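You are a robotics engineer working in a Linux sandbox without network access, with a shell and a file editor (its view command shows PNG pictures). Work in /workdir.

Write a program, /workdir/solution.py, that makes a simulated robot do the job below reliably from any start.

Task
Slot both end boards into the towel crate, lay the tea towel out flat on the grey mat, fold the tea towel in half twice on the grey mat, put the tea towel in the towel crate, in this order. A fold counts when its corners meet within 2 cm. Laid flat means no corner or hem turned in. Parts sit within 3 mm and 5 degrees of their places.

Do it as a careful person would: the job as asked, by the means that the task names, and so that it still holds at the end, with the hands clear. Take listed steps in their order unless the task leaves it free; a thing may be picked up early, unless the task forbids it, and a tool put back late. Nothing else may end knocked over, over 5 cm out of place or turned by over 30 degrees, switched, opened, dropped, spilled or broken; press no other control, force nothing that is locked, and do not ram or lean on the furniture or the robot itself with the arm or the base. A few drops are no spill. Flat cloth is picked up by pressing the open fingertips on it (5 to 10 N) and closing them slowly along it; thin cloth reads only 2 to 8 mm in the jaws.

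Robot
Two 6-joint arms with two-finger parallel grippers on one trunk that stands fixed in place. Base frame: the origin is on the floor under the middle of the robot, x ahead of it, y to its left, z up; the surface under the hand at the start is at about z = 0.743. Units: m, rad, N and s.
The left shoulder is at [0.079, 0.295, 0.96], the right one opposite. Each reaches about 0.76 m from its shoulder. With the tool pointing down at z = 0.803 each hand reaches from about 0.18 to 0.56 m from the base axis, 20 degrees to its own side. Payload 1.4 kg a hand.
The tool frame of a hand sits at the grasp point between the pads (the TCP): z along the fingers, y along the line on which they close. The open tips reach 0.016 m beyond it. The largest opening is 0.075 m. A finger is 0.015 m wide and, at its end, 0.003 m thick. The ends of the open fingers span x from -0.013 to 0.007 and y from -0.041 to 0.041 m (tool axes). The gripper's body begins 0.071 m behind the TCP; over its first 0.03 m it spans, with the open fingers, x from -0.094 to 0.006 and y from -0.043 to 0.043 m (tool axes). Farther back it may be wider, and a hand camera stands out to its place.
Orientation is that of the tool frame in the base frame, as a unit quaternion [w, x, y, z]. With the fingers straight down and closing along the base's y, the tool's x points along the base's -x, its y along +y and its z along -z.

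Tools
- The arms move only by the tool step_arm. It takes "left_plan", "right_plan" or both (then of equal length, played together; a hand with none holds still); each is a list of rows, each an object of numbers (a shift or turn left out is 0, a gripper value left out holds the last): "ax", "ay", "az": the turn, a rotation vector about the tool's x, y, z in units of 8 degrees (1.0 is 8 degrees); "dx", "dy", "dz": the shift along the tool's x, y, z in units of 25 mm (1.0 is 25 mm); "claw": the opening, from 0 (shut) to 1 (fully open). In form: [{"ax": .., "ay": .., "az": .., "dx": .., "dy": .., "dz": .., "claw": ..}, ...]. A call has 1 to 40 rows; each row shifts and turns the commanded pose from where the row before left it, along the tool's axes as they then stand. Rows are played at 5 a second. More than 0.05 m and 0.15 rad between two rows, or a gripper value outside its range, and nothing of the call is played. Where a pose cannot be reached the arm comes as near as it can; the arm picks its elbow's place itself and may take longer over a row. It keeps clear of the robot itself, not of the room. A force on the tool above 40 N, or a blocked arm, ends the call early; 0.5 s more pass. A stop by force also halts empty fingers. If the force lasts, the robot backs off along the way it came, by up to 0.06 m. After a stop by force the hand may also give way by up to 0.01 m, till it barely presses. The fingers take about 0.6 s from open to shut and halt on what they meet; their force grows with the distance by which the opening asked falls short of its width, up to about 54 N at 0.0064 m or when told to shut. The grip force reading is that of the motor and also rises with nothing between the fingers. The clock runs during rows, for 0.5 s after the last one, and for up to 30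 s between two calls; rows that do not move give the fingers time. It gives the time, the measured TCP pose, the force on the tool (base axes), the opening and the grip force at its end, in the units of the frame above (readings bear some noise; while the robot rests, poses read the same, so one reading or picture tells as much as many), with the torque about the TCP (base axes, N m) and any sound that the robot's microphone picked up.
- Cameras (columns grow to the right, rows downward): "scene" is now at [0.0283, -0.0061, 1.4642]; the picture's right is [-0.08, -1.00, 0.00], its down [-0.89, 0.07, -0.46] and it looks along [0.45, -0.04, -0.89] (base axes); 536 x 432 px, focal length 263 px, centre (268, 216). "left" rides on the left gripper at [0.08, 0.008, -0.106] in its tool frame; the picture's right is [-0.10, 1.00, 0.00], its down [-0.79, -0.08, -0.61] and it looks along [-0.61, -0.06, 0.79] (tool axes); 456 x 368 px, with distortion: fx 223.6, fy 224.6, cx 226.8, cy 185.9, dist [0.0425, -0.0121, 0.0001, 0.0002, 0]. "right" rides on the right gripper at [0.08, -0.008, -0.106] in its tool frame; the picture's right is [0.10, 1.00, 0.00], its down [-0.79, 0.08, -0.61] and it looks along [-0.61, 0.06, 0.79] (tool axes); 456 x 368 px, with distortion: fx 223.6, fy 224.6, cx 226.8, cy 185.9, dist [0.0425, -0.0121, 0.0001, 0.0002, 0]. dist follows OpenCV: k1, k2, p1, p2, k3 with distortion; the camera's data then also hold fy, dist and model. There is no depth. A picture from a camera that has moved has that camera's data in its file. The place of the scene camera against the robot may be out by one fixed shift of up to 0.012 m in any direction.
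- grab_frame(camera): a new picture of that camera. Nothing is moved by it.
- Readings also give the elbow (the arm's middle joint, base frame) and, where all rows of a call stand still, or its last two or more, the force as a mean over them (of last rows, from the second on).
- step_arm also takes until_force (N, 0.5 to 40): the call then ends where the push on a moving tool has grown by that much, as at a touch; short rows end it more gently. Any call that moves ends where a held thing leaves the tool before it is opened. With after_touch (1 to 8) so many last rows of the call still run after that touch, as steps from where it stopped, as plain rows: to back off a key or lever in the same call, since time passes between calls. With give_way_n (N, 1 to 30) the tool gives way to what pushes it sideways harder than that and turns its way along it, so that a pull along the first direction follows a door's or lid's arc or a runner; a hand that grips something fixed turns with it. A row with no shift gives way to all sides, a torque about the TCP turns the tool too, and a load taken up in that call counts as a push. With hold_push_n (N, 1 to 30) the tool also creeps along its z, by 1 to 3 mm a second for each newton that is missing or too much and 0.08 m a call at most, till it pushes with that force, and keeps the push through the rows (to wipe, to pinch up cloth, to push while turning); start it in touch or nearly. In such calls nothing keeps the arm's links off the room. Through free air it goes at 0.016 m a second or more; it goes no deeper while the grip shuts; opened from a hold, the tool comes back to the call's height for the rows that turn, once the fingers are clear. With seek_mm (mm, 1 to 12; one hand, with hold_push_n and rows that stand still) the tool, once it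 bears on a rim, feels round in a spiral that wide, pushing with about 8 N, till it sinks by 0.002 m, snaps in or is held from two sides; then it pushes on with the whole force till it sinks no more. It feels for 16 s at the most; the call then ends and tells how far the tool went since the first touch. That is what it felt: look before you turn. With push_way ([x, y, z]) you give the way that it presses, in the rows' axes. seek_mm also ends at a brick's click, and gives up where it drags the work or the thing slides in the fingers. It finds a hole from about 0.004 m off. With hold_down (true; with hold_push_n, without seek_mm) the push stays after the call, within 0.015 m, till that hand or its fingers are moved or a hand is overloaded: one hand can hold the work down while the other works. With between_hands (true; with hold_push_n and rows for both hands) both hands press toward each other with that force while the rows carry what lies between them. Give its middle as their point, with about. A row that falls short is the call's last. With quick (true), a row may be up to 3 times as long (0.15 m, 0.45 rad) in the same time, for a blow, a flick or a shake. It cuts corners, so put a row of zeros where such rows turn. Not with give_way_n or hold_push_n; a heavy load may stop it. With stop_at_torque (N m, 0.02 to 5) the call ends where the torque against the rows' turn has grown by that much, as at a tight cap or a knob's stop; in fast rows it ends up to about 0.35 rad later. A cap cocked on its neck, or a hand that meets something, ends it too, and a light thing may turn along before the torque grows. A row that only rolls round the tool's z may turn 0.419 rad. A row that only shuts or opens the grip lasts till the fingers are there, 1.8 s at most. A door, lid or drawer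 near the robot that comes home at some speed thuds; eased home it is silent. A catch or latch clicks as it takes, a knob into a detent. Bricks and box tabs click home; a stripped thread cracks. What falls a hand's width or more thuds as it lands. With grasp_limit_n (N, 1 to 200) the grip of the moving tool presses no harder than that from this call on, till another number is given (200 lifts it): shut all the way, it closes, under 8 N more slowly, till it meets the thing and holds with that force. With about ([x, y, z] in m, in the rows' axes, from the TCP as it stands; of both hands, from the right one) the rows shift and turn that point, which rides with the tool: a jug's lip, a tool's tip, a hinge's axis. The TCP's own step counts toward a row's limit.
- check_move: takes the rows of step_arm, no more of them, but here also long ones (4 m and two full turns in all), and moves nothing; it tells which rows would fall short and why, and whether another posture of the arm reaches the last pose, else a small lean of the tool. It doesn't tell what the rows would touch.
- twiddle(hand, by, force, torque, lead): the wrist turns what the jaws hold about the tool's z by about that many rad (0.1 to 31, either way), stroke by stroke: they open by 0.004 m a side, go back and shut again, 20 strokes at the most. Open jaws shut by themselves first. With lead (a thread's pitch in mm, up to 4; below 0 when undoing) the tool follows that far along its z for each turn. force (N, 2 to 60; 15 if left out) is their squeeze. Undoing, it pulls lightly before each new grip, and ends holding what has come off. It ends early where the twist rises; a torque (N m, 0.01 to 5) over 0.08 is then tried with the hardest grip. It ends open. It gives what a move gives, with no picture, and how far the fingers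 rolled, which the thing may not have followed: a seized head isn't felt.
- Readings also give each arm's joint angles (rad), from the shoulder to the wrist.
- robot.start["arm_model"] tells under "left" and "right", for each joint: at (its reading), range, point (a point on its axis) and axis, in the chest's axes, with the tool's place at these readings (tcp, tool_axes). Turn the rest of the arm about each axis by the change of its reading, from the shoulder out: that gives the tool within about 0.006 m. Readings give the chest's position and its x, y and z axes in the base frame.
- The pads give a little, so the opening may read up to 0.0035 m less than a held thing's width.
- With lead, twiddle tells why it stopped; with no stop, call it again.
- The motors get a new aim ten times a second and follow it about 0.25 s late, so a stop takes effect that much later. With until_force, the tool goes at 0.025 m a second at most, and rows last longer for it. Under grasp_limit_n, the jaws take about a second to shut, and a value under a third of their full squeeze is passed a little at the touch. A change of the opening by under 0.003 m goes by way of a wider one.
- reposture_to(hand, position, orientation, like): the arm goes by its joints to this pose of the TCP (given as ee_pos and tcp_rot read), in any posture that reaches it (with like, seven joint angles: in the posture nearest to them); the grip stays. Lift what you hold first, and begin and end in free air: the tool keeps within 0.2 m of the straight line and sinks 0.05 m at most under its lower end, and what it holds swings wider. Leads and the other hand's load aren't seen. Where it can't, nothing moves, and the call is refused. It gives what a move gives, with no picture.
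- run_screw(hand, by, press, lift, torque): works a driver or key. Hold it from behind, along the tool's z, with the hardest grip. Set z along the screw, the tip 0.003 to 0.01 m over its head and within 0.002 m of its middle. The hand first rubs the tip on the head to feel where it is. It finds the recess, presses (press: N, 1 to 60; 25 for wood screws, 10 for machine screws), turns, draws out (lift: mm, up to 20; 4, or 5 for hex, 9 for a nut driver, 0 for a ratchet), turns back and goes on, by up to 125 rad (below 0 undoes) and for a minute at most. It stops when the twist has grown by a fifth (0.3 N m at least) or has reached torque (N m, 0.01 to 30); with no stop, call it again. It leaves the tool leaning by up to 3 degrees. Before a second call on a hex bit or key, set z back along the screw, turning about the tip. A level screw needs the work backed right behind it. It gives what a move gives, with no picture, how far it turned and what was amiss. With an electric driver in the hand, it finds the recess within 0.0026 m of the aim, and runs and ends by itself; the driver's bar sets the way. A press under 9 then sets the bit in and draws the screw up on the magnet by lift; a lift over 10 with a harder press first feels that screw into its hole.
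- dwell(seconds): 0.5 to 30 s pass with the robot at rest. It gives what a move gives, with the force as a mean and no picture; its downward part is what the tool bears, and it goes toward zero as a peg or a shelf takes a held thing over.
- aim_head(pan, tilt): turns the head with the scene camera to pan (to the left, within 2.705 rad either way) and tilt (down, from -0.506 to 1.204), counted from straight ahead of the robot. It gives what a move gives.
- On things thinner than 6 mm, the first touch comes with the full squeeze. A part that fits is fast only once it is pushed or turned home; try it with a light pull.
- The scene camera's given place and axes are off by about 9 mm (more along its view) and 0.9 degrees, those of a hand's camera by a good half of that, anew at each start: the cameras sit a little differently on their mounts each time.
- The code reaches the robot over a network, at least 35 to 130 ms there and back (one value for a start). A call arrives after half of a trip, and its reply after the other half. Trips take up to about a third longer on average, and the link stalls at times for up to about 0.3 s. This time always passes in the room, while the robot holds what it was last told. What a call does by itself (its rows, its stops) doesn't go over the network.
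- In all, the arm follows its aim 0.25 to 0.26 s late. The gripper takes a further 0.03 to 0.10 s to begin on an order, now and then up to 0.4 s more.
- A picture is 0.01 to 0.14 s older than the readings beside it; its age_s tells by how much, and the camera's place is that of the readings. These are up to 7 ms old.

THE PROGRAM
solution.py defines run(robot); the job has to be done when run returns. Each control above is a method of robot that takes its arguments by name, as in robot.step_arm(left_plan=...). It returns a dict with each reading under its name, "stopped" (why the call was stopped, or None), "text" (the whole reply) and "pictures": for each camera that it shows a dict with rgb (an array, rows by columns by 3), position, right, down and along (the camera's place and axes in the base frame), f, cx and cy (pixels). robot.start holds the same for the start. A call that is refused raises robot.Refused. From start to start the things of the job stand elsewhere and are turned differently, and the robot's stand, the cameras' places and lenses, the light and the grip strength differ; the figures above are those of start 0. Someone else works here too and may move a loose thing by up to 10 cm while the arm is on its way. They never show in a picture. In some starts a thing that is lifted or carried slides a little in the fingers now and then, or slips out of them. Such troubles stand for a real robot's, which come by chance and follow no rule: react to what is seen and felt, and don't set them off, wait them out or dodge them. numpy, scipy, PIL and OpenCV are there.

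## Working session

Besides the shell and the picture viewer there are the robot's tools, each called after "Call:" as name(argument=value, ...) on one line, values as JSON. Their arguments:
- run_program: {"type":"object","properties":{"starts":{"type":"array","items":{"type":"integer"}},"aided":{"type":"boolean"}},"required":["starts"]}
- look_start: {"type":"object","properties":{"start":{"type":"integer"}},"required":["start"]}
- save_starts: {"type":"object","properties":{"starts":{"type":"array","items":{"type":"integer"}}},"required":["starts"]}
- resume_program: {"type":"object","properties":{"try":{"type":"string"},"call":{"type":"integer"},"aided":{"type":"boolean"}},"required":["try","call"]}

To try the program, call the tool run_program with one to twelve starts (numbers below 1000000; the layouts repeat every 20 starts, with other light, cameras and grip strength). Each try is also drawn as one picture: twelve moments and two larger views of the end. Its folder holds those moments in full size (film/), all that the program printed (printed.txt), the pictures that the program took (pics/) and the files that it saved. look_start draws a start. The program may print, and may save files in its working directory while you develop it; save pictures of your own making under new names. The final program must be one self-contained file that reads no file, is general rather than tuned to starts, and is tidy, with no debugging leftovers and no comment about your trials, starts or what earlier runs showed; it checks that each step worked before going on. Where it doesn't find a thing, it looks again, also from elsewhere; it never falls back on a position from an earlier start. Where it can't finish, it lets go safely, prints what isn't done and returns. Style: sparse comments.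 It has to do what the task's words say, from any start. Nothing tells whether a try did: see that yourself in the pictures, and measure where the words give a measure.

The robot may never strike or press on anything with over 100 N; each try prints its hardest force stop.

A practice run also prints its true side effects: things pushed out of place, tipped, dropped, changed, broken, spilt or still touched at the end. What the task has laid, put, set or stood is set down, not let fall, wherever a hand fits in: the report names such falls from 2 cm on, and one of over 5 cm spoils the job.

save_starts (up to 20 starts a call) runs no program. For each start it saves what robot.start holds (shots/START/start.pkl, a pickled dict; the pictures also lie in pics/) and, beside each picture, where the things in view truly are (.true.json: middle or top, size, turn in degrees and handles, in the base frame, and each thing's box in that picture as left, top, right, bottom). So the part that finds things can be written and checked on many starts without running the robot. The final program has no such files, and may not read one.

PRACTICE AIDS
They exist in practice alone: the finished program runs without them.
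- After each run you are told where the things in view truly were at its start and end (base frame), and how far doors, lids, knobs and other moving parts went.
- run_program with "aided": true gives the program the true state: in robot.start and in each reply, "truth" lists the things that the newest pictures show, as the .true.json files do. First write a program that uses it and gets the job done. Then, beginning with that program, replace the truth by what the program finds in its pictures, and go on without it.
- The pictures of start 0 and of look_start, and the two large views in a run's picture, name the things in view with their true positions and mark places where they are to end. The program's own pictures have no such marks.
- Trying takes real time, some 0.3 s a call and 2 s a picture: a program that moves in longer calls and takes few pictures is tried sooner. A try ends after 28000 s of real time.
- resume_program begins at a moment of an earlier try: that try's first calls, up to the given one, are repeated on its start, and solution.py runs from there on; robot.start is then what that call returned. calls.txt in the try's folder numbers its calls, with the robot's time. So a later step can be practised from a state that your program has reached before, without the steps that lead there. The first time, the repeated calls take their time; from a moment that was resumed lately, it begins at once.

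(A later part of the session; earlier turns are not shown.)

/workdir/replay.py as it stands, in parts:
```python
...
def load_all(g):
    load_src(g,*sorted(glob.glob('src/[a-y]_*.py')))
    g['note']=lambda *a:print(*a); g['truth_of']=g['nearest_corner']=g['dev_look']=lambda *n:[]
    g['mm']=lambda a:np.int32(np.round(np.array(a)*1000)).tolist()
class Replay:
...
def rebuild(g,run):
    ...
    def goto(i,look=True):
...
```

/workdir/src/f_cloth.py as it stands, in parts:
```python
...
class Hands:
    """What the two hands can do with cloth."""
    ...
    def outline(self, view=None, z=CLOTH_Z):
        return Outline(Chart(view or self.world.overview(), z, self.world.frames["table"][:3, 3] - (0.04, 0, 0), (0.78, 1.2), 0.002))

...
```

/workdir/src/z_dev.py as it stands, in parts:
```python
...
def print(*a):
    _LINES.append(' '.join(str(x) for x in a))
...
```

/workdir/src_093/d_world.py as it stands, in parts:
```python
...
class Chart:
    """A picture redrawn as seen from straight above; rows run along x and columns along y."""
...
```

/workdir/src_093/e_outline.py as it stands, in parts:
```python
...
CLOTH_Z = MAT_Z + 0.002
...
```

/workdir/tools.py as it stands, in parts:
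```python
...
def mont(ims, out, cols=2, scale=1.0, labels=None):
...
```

View /workdir/tmp/v.png

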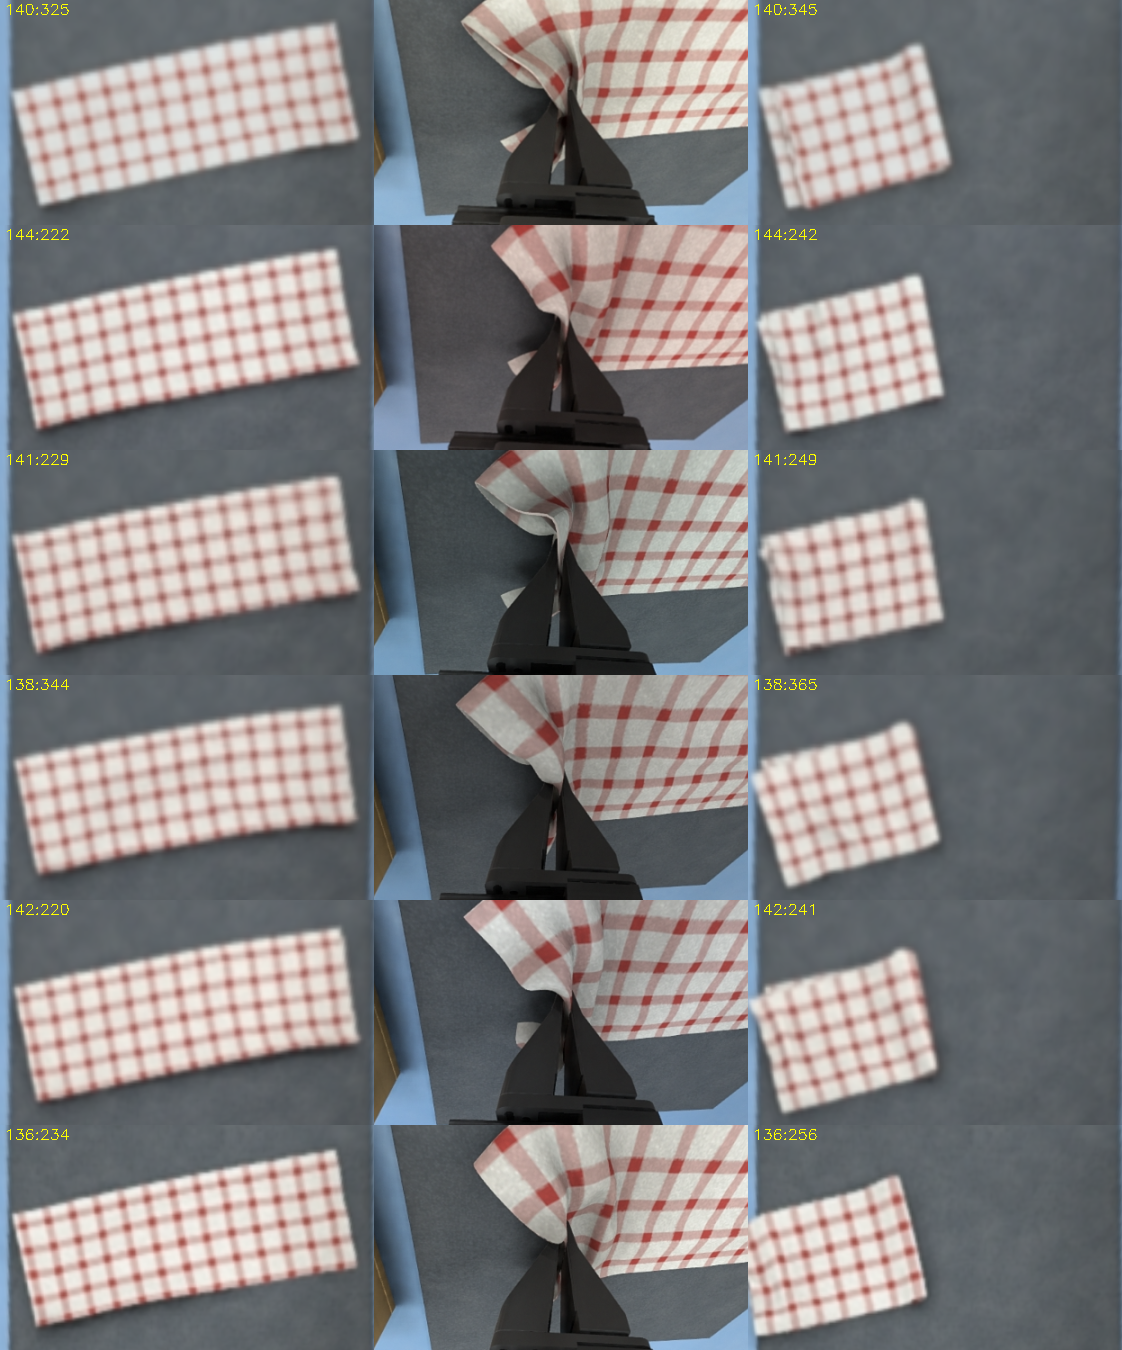

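```bash
cd /workdir && cat > tmp/looks5.py <<'E'
# usage: looks5.py cols scale prefix start:i,j ...   rectified pictures (scene or hand) of the bundle
from replay import *
load_all(globals()); note=lambda *a:None
ims=[];lab=[]
for a in sys.argv[4:]:
    run,ii=a.split(':'); L,b,w,goto=rebuild(globals(),sys.argv[3]+'_start'+run)
    for i in map(int,ii.split(',')):
        while L[i][0]!='grab_frame': i-=1
        v=goto(i); ch=Chart(v,CLOTH_Z+.006,Hands(w).outline(v).points.mean(0),(.25,.3),.001)
        ims.append(np.uint8(ch.rgb.clip(0,255))[::-1,::-1].copy()); lab.append(run+':'+str(i))
mont(ims,'tmp/v.png',int(sys.argv[1]),float(sys.argv[2]),lab)
E
./py tmp/looks5.py 4 1.2 098 146:341,364,373,399 144:250,272,280,288 141:250,274 142:256,279
```

```text
(no output)
```

View /workdir/tmp/v.png

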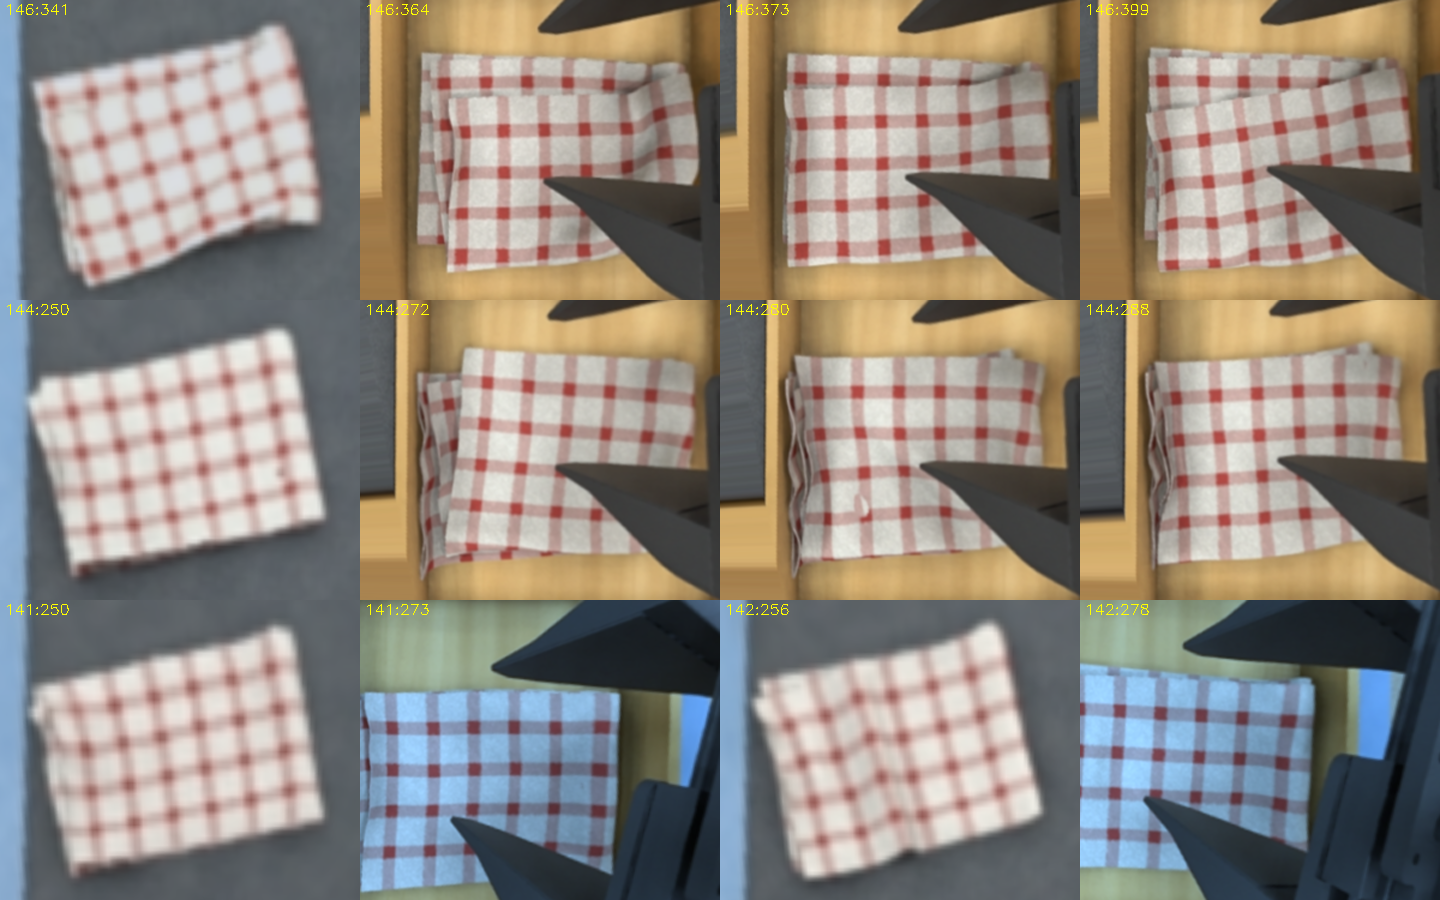

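```bash
cd /workdir && sed -n 1,400p src/d_world.py
```

```text
# ---------------------------------------------------------------- the things of the job

TABLE_Z, MAT_Z = 0.74, 0.743
MAT = 0.49
TABLE = np.array([1.2, 0.7])
CRATE = np.array([0.358, 0.252, 0.06])
PLANK = 0.008
SLOT_X = 0.165
BOARD = np.array([0.234, 0.008, 0.066])
BOARDS = ("first board", "second board")
REST = np.array([0.14, 0.08, 0.02])
TOWEL = np.array([0.438, 0.308])
BALL = np.array([unit(way) for way in itertools.product((-1, 0, 1), repeat=3)])


def furniture():
    boxes = [Box("table", "table", (0, 0, -0.001), (*TABLE, 0.002)),
             Box("mat", "mat", (0, 0, 0.0015), (MAT, MAT, 0.003)),
             Box("crate", "wood", (0, 0, PLANK / 2), (*CRATE[:2], PLANK)),
             Box("rest", "wood", (0, 0, REST[2] / 2), REST),
             *(Box(part, "board", (0, 0, 0), BOARD) for part in BOARDS)]
    for side in (-1, 1):
        boxes.append(Box("crate", "wood", (0, side * (CRATE[1] - PLANK) / 2, CRATE[2] / 2), (CRATE[0], PLANK, CRATE[2])))
        for x in (-SLOT_X - 0.0088, -SLOT_X + 0.0088, SLOT_X - 0.0088, SLOT_X + 0.0088):
            centre = (x, side * (CRATE[1] / 2 - 1.5 * PLANK), (CRATE[2] + PLANK) / 2)
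            boxes.append(Box("crate", "wood", centre, (0.0075, PLANK, CRATE[2] - PLANK), fine=True))
    return boxes


def finger_ends(width):
    return np.array([[0.007, side * (width / 2 + 0.0015), 0.0135] for side in (-1, 1)])


def hand_outline(width):
    """Points along the outer edges of the fingers, the gripper's body and the camera, in the tool frame."""
    tip, half = (0, 0.003, TIP), np.array([0, width / 2, 0])
    lines = [np.linspace(half + tip + np.array([x, 0, 0]), half + root, 12)
             for x, root in ((0.007, (0, 0.032, -0.056)), (-0.008, (-0.08, 0.012, -0.056)), (0, (-0.04, 0.03, -0.056)))]
    lines += [np.linspace((-0.094, 0, -0.071), (-0.094, 0.045, -0.071), 5), np.linspace((0.1, 0.022, -0.09), (0.115, 0.022, -0.115), 4)]
    points = np.vstack([*lines, np.linspace((0, 0, TIP), half + tip, 6)])
    return np.vstack([points, points * (1, -1, 1)])


def gripper_mask(view, mount, width):
    """Where the hand's own fingers and body show in its camera."""
    mask = np.zeros(view.rgb.shape[:2], np.uint8)
    shapes = [[(x, y, z) for x, z in ((-0.004, -0.055), (-0.07, -0.055), (-0.02, -0.14)) for y in (-0.07, 0.07)]]
    for side in (-1, 1):
        outline = [(0.006, 0, TIP), (0.006, 0.004, TIP), (-0.013, 0, TIP), (-0.001, 0.019, -0.02), (-0.004, 0.032, -0.056),
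                   (-0.004, 0, -0.056), (-0.08, 0, -0.056)]
        shapes.append([(x, side * (width / 2 + y), z) for x, y, z in outline])
    for shape in shapes:
        cv2.fillConvexPoly(mask, cv2.convexHull(np.int32(view.project(np.array(shape), mount).round())), 1)
    return cv2.dilate(mask, np.ones((3, 3)))


def find_fingertips(views, mount, width):
    """Pixels of both fingertips: the fingers are what stays dark in all pictures of a hand's camera."""
    brightest = np.max([view.smooth.max(2) for view in views], axis=0)
    tips = []
    for column, row in np.int32(views[0].project(finger_ends(width), mount)):
        window = brightest[row - 40:row + 60, column - 45:column + 45]
        finger, ground = np.percentile(window[-20:], 15), np.percentile(window[15:50], 25)
        fine = cv2.resize(window, None, fx=4, fy=4, interpolation=cv2.INTER_LINEAR)
        labels, count = ndimage.label(fine < (finger + ground) / 2)
        if count == 0 or ground < finger + 25:
            return None
        rows, columns = np.nonzero(labels == np.bincount(labels[-80:].ravel(), minlength=2)[1:].argmax() + 1)
        end = rows < rows.min() + 12
        tips.append((np.array([columns[end].mean(), rows.min()]) + 0.5) / 4 - 0.5 + (column - 45, row - 40))
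    return np.array(tips)


def largest(mask):
    labels, count = ndimage.label(mask)
    return labels == np.bincount(labels.ravel())[1:].argmax() + 1 if count else np.zeros(mask.shape, bool)


def disc(radius):
    return cv2.getStructuringElement(cv2.MORPH_ELLIPSE, (2 * int(radius) + 1,) * 2)


def morph(mask, operation, radius):
    return cv2.morphologyEx(mask.astype(np.uint8), operation, disc(radius)) > 0


def hull(mask):
    return cv2.fillConvexPoly(np.zeros(mask.shape, np.uint8), cv2.convexHull(cv2.findNonZero(mask.astype(np.uint8))), 1) > 0


def wooden(rgb):
    return (rgb[..., 1] > 1.25 * rgb[..., 2]) & (rgb[..., 0] > 50)


def reddish(rgb):
    return (rgb[..., 0] > 1.17 * rgb[..., 1] + 5) & (rgb[..., 1] < 1.17 * rgb[..., 2])


class Chart:
    """A picture redrawn as seen from straight above; rows run along x and columns along y."""

    def __init__(self, view, z, centre, size, step):
        self.z, self.step = z, step
        self.origin = np.asarray(centre)[:2] - np.asarray(size) / 2
        cells = np.stack(np.indices(np.int32(np.broadcast_to(size, 2) / step)), -1)
        self.points = self.point(cells)
        self.pixels = view.project(self.points).clip(-9, 9999)
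        self.rgb = sample(view.smooth, self.pixels)
        self.seen = sample(view.hidden, self.pixels, cv2.BORDER_CONSTANT, 1) == 0

    def point(self, cells):
        xy = self.origin + self.step * np.asarray(cells, float)
        return np.concatenate([xy, np.full_like(xy[..., :1], self.z)], -1)

    def cell(self, points):
        return (np.asarray(points)[..., :2] - self.origin) / self.step

    def frame(self, mask, area, spread=1.8):
        """The frame of the rectangle round a region of about that area, its x along the longer side."""
        if not 1 / spread < mask.sum() * self.step ** 2 / area < spread:
            return None
        corners = cv2.boxPoints(cv2.minAreaRect(np.float32(self.points[mask][:, :2])))
        side = max(np.diff(corners[:3], axis=0), key=norm)
        return pose(at(corners.mean(0), TABLE_Z), turn(UP * wrap(heading(side), np.pi)))


class World:
    """Where the things are, and pictures whose cameras have been placed against them."""

    SLIDING = np.array([1, 1, 0, 0, 0, 4.0])

    def __init__(self, body):
        self.body = body
        self.boxes = furniture()
        self.frames = {}
        self.head = np.eye(4)
        self.mount = {}

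    def refine(self, view, loose, reaches, sway=np.zeros((6, 6)), fixed=(), mount=np.eye(4)):
        """Fits loose parts (with the spread of each freedom) and the camera (with the root of its covariance)."""
        carrier = view.pose @ inverse(mount)

        def arrange(values):
            frames = dict(self.frames)
            for part, by in zip(loose, values[6:].reshape(-1, 6)):
                by = by * loose[part]
                frames[part] = frames[part] @ pose(by[:3], turn(by[3:]))
            return frames, nudged(carrier, sway @ values[:6]) @ mount

        boxes = [box for box in self.boxes if box.part in self.frames]
        values, doubt, matches = align(view, boxes, arrange, 6 + 6 * len(loose), (*loose, *fixed), reaches)
        return Fit(*arrange(values), sway @ values[:6], sway @ doubt[:6, :6] @ sway.T, matches)

    def survey(self):
        """Finds the table, the mat and the crate, and sets the scene camera right against them."""
        self.body.park()
        for pan, tilt in ((0.0, 1.1), (-0.2, 1.0), (0.2, 1.0), (0.0, 1.2)):
            self.body.state = self.body.robot.aim_head(pan=pan, tilt=tilt)
            if self.find_furniture(self.body.look("scene")):
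                return
        raise Failed("the mat and the crate are not to be seen")

    def find_furniture(self, view):
        rgb = Chart(view, TABLE_Z, (0.55, 0), (0.9, 1.6), 0.004).rgb + 4
        blueness = np.log(rgb[..., 2] / rgb[..., 0])
        blue = largest(morph((blueness > np.percentile(blueness, 90) - 0.14) & (rgb[..., 2] > 100), cv2.MORPH_OPEN, 1))
        if not blue.any():
            return False
        view.smooth *= np.float32(COLOURS["table"] / np.median(rgb[blue] - 4, axis=0))
        chart = Chart(view, TABLE_Z, (0.55, 0), (0.9, 1.6), 0.004)
        table = hull(blue)
        dark = largest(morph(table & (chart.rgb.max(2) < 135) & ~wooden(chart.rgb), cv2.MORPH_OPEN, 2))
        found = {"table": chart.frame(table, TABLE.prod()), "mat": chart.frame(dark, MAT ** 2)}
        if any(frame is None for frame in found.values()):
            return False
        self.frames.update(found)
        if not self.find_wood(view):
            return False
        loose = dict.fromkeys(("table", "mat", "crate"), 0.03 * self.SLIDING)
        fit = self.refine(view, loose, (14, 7, 3, 2), np.diag([0.008] * 3 + [0.012] * 3))
        self.frames, self.head = fit.frames, inverse(view.told) @ fit.camera
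        return min(fit.share("mat"), fit.share("crate")) > 0.4

    def find_wood(self, view):
        """Roughly places the crate and the board rest: the two wooden things on the table."""
        high, low = (Chart(view, TABLE_Z + z, (0.55, 0), (0.9, 1.6), 0.004) for z in (0.035, 0.012))
        on_table = self.within("table", low.points, TABLE / 2 + 0.008)
        crate = high.frame(largest(morph(wooden(high.rgb) & on_table, cv2.MORPH_OPEN, 4)), CRATE[:2].prod())
        if crate is None:
            return False
        self.frames["crate"] = crate
        rest = wooden(low.rgb) & self.within("table", low.points, TABLE / 2 - 0.015) & ~self.within("crate", low.points, CRATE[:2] / 2 + 0.07)
        rest = largest(morph(morph(rest, cv2.MORPH_OPEN, 1), cv2.MORPH_CLOSE, 6))
        rest = low.frame(rest, 0.7 * REST[:2].prod(), spread=2.5)
        if rest is not None:
            self.frames["rest"] = rest
        return True

    def find_crate(self, view):
        if self.find_wood(view):
            fit = self.refine(view, {"crate": 0.03 * self.SLIDING}, (10, 5, 3, 2))
            self.frames = fit.frames
            if fit.share("crate") > 0.3:
                return
        raise Failed("the crate is not to be seen")

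    def crate_stays(self, view):
        view = copy.copy(view)
        view.hidden = view.hidden | morph(reddish(view.smooth), cv2.MORPH_DILATE, 9)
        fit = self.refine(view, {"crate": 0.01 * self.SLIDING}, (5, 3, 2))
        note('crate', fit.count("crate"), fit.share("crate"), gap(fit.frames["crate"], self.frames["crate"])[0])
        return fit.share("crate") > 0.3 and gap(fit.frames["crate"], self.frames["crate"])[0] < 0.008

    @staticmethod
    def cover(view, points):
        if apply(inverse(view.pose), points)[:, 2].min() > 0.01:
            cv2.fillConvexPoly(view.hidden, cv2.convexHull(np.int32(view.project(points).clip(-3000, 3000))), 1)

    def cover_arms(self, view, hands):
        for hand in hands:
            for *centre, radius in self.body.arms[hand].balls(self.body.tool(hand), self.body.width(hand)):
                self.cover(view, centre + 1.1 * radius * BALL)

    def off_things(self, tool, width):
        """How far a hand stays from the walls of the crate and from the boards."""
        points = apply(tool, hand_outline(width))
        gaps = []
        for box in self.boxes:
            if box.part in self.frames and box.half[2] > 0.005 and not box.fine:
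                beyond = np.abs(apply(inverse(self.frames[box.part]), points) - box.centre) - box.half
                gaps.append((np.linalg.norm(np.maximum(beyond, 0), axis=1) + np.minimum(beyond.max(1), 0)).min())
        return min(gaps)

    def within(self, part, points, half):
        return (np.abs(apply(inverse(self.frames[part]), points)[..., :2]) < half).all(-1)

    def balance(self, view):
        """Takes the colour cast out of a picture by the mat and the table in it."""
        pixels = np.stack(np.meshgrid(*(np.arange(2, n, 6) for n in view.rgb.shape[1::-1])), -1).reshape(-1, 2)
        pixels = pixels[view.hidden[pixels[:, 1], pixels[:, 0]] == 0]
        points = view.on_level(pixels, TABLE_Z)
        expected = np.where(self.within("mat", points, MAT / 2)[:, None], COLOURS["mat"], COLOURS["table"])
        gains = np.log(expected / (view.smooth[pixels[:, 1], pixels[:, 0]] + 1))[self.within("table", points, TABLE / 2)]
        gain = np.zeros(3)
        for radius in (0.4, 0.2, 0.12):
            near = np.abs(gains - gain).max(1, initial=0) < radius
            if near.sum() > 30:
                gain = np.median(gains[near], axis=0)
        view.smooth *= np.float32(np.exp(gain))

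    def overview(self):
        view = self.body.look("scene")
        view.pose = view.told @ self.head
        self.cover_arms(view, HANDS)
        self.balance(view)
        return view

    def peek(self, hand):
        return self.place(hand, self.body.look(hand), self.body.told(hand), self.body.width(hand), [OTHER[hand]])

    def place(self, hand, view, told, width, others=()):
        """Finds where a hand's camera was from the furniture it shows, and lets the arm learn from that."""
        drift, mount = self.body.drift[hand], self.mount[hand]
        view.pose = drift.true(told) @ mount
        view.hidden = gripper_mask(view, mount, width)
        self.cover_arms(view, others)
        self.balance(view)
        uncovered = view.hidden
        view.hidden = uncovered | morph(reddish(view.smooth), cv2.MORPH_DILATE, 14)
        fit = self.refine(view, {"crate": 0.002 * self.SLIDING}, (22, 11, 5, 3, 2)[2 * drift.settled:],
                          np.linalg.cholesky(drift.covariance(told)), ("mat", "table"), mount)
        view.hidden = uncovered
        view.agreement = fit.share()
        if fit.count() > 50 and fit.share() > 0.45:
            drift.learn(told, fit.change, fit.doubt)
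            view.pose = fit.camera
        return view

    def calibrate(self):
        """Shows each hand's camera the mat from several postures."""
        body, shots = self.body, {hand: [] for hand in HANDS}
        stances = [(0.33, 0.30, 0.97, -0.2, 0.0), (0.50, 0.27, 0.92, -1.3, 0.2), (0.42, 0.17, 0.92, 0.8, 0.0),
                   (0.36, 0.19, 0.92, -1.6, 0.1), (0.50, 0.17, 0.92, -0.2, 0.3), (0.48, 0.44, 0.92, 0.0, 0.0), (0.36, 0.44, 0.92, 0.2, 0.0)]
        for number, (x, y, z, yaw, lean) in enumerate(stances):
            body.travel({hand: body.in_reach(hand, pose((x, SIDE[hand] * y, z), downward(SIDE[hand] * yaw, lean, -0.6 * SIDE[hand])))
                         for hand in HANDS}, width=OPENING)
            for hand in HANDS:
                shots[hand].append((body.look(hand), body.told(hand), body.width(hand)))
            if number >= 5 and all([self.find_mount(hand, shots[hand]) for hand in HANDS]):
                break
        for hand in HANDS:
            self.find_drift(hand, shots[hand])

    def find_drift(self, hand, shots):
        """Fits the pictures in turn, from other guesses for the wrist's error till they agree well."""
        body, trials = self.body, []
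        for number, wrist in enumerate(itertools.product((0.0, 0.06, -0.06), repeat=2)):
            body.drift[hand] = Drift(body.arms[hand], wrist)
            first = (number + 1) % len(shots)
            trials.append((np.mean([self.place(hand, *shot).agreement for shot in shots[first:] + shots[:first]]), body.drift[hand]))
            if trials[-1][0] > 0.72:
                break
        note('drift', hand, [round(float(t[0]), 2) for t in trials])
        body.drift[hand] = max(trials, key=lambda trial: trial[0])[1]
        body.drift[hand].settled = True

    def find_mount(self, hand, shots):
        view, told, width = shots[0]
        mount = self.mount[hand] = inverse(told) @ view.told
        tips = find_fingertips([shot[0] for shot in shots], mount, width)
        if tips is None:
            return False
        spread = np.repeat([0.005, 0.008], 3)
        fit = optimize.least_squares(
            lambda v: np.r_[(view.project(finger_ends(width), nudged(mount, v * spread)) - tips).ravel() / 0.3, v], np.zeros(6))
        if fit.cost < 20:
            self.mount[hand] = nudged(mount, fit.x * spread)
        return fit.cost < 20
```

```bash
cd /workdir && cat > tmp/t89.py <<'E'
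from replay import *
load_all(globals()); note=lambda *a:None
for run,ii,h in (('139',(188,189,190,191,192),'left'),('139',(279,280),'right'),('143',(255,256),'right'),('147',(191,192,193),'left'),('136',(196,197,198),'left'),('138',(191,192,193),'left')):
    L,b,w,goto=rebuild(globals(),'098_start'+run)
    for i in ii:
        n,kw,o=L[i]
        if n=='grab_frame': continue
        print(run,i,len(kw.get(h+'_plan',[])),np.round(o[h+'_ee_pos'],3),np.round(o[h+'_joint angles'],2)[[1,3,4,5]],np.round(o[h+'_wrist_force']),(o['stopped'] or '')[:16])
E
./py tmp/t89.py; grep -h lags runs/098_*/out.txt | sed 's/.*lags//' | tr -d '\n,' | cut -c1-900
```

```text
139 188 18 [0.527 0.121 0.814] [0.98 1.02 0.96 1.43] [-10.   2.   1.] 
139 189 20 [0.573 0.114 0.802] [1.35 0.36 1.25 1.24] [-21.   1.  15.] 
139 190 1 [0.573 0.108 0.808] [1.3  0.44 1.2  1.22] [ 4. -2.  0.] stopped in row 1
139 191 2 [0.557 0.116 0.786] [1.31 0.5  1.21 1.24] [-14.   4.  -3.] 
139 192 3 [0.556 0.117 0.791] [1.29 0.51 1.22 1.24] [-1.  0.  1.] stopped in row 2
139 279 3 [ 0.447 -0.035  0.786] [1.18 0.78 1.2  1.54] [4. 2. 1.] 
139 280 4 [ 0.446 -0.036  0.764] [1.19 0.85 1.12 1.54] [-4. -2.  1.] stopped in row 4
143 255 3 [ 0.457 -0.251  0.77 ] [0.92 1.35 0.92 1.5 ] [-6. -1.  2.] 
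143 256 4 [ 0.458 -0.257  0.761] [0.95 1.34 0.91 1.52] [-0.  0.  0.] stopped in row 3
147 191 20 [0.581 0.131 0.796] [1.36 0.35 1.3  1.37] [-11.   1.  12.] 
147 192 1 [0.586 0.13  0.798] [1.33 0.4  1.25 1.37] [-20.   2.  16.] 
147 193 1 [0.57  0.133 0.773] [1.34 0.47 1.23 1.37] [-2. -0. -1.] stopped in row 1
136 196 1 [0.54  0.16  0.764] [1.38 0.45 1.4  1.29] [ 6. -6.  4.] 
136 197 1 [0.54  0.16  0.763] [1.38 0.45 1.4  1.29] [ 2. -3.  6.] 
136 198 5 [0.534 0.161 0.821] [1.13 0.71 1.32 1.28] [-11.   3.  -1.] 
138 191 1 [0.538 0.161 0.763] [1.43 0.35 1.43 1.31] [-4. -2.  6.] 
138 192 1 [0.539 0.161 0.763] [1.42 0.35 1.43 1.31] [-2. -3.  5.] 
138 193 5 [0.538 0.162 0.825] [1.19 0.57 1.39 1.31] [-5.  1. -1.] 
 [18 13] 429 [15 5] 438 [14 5] 438 [31 46] 423 [4 17] 421 [-2 13] 422 [16 13] 447 [14 6] 453 [14 6] 454 [27 45] 424 [2 12] 422 [-1 12] 423 [16 11] 416 [16 6] 418 [16 5] 418 [13 9] 421 [11 4] 423 [11 4] 423 [7 9] 435 [6 -20] 438 [6 -3] 440 [29 45] 426 [-1 13] 424 [-1 13] 425 [15 11] 435 [15 -25] 439 [15 -11] 441 [28 46] 421 [-1 14] 421 [-1 13] 422 [12 12] 440 [11 -33] 443 [11 -12] 445 [0 21] 406 [35 45] 422 [1 15] 420 [1 13] 420 [18 15] 398 [15 1] 405 [14 -5] 407 [29 28] 422 [1 1] 420 [10 12] 438 [8 -6] 438 [6 -14] 439 [4 14] 435 [14 1] 441 [6 -11] 447 [32 31] 420 [-1 0] 420 [16 9] 412 [10 9] 416 [1 9] 423 [23 28] 373 [0 -4] 372 [14 19] 409 [15 8] 414 [9 9] 417 [11 12] 450 [-6 -12] 447 [25 41] 419 [-1 8] 417 [-2 6] 418 [-16 8] 421 [-2 7] 426 [-5 7] 428 [-10 29] 407 [8 29] 414 [-4 26] 424 [15 8] 427 [6 -5] 440 [5 -1] 441 [31 42] 417 [4 10] 415 [-1 10] 416 [5 7] 423 [11 1] 427 [4 -8] 442 [1
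```

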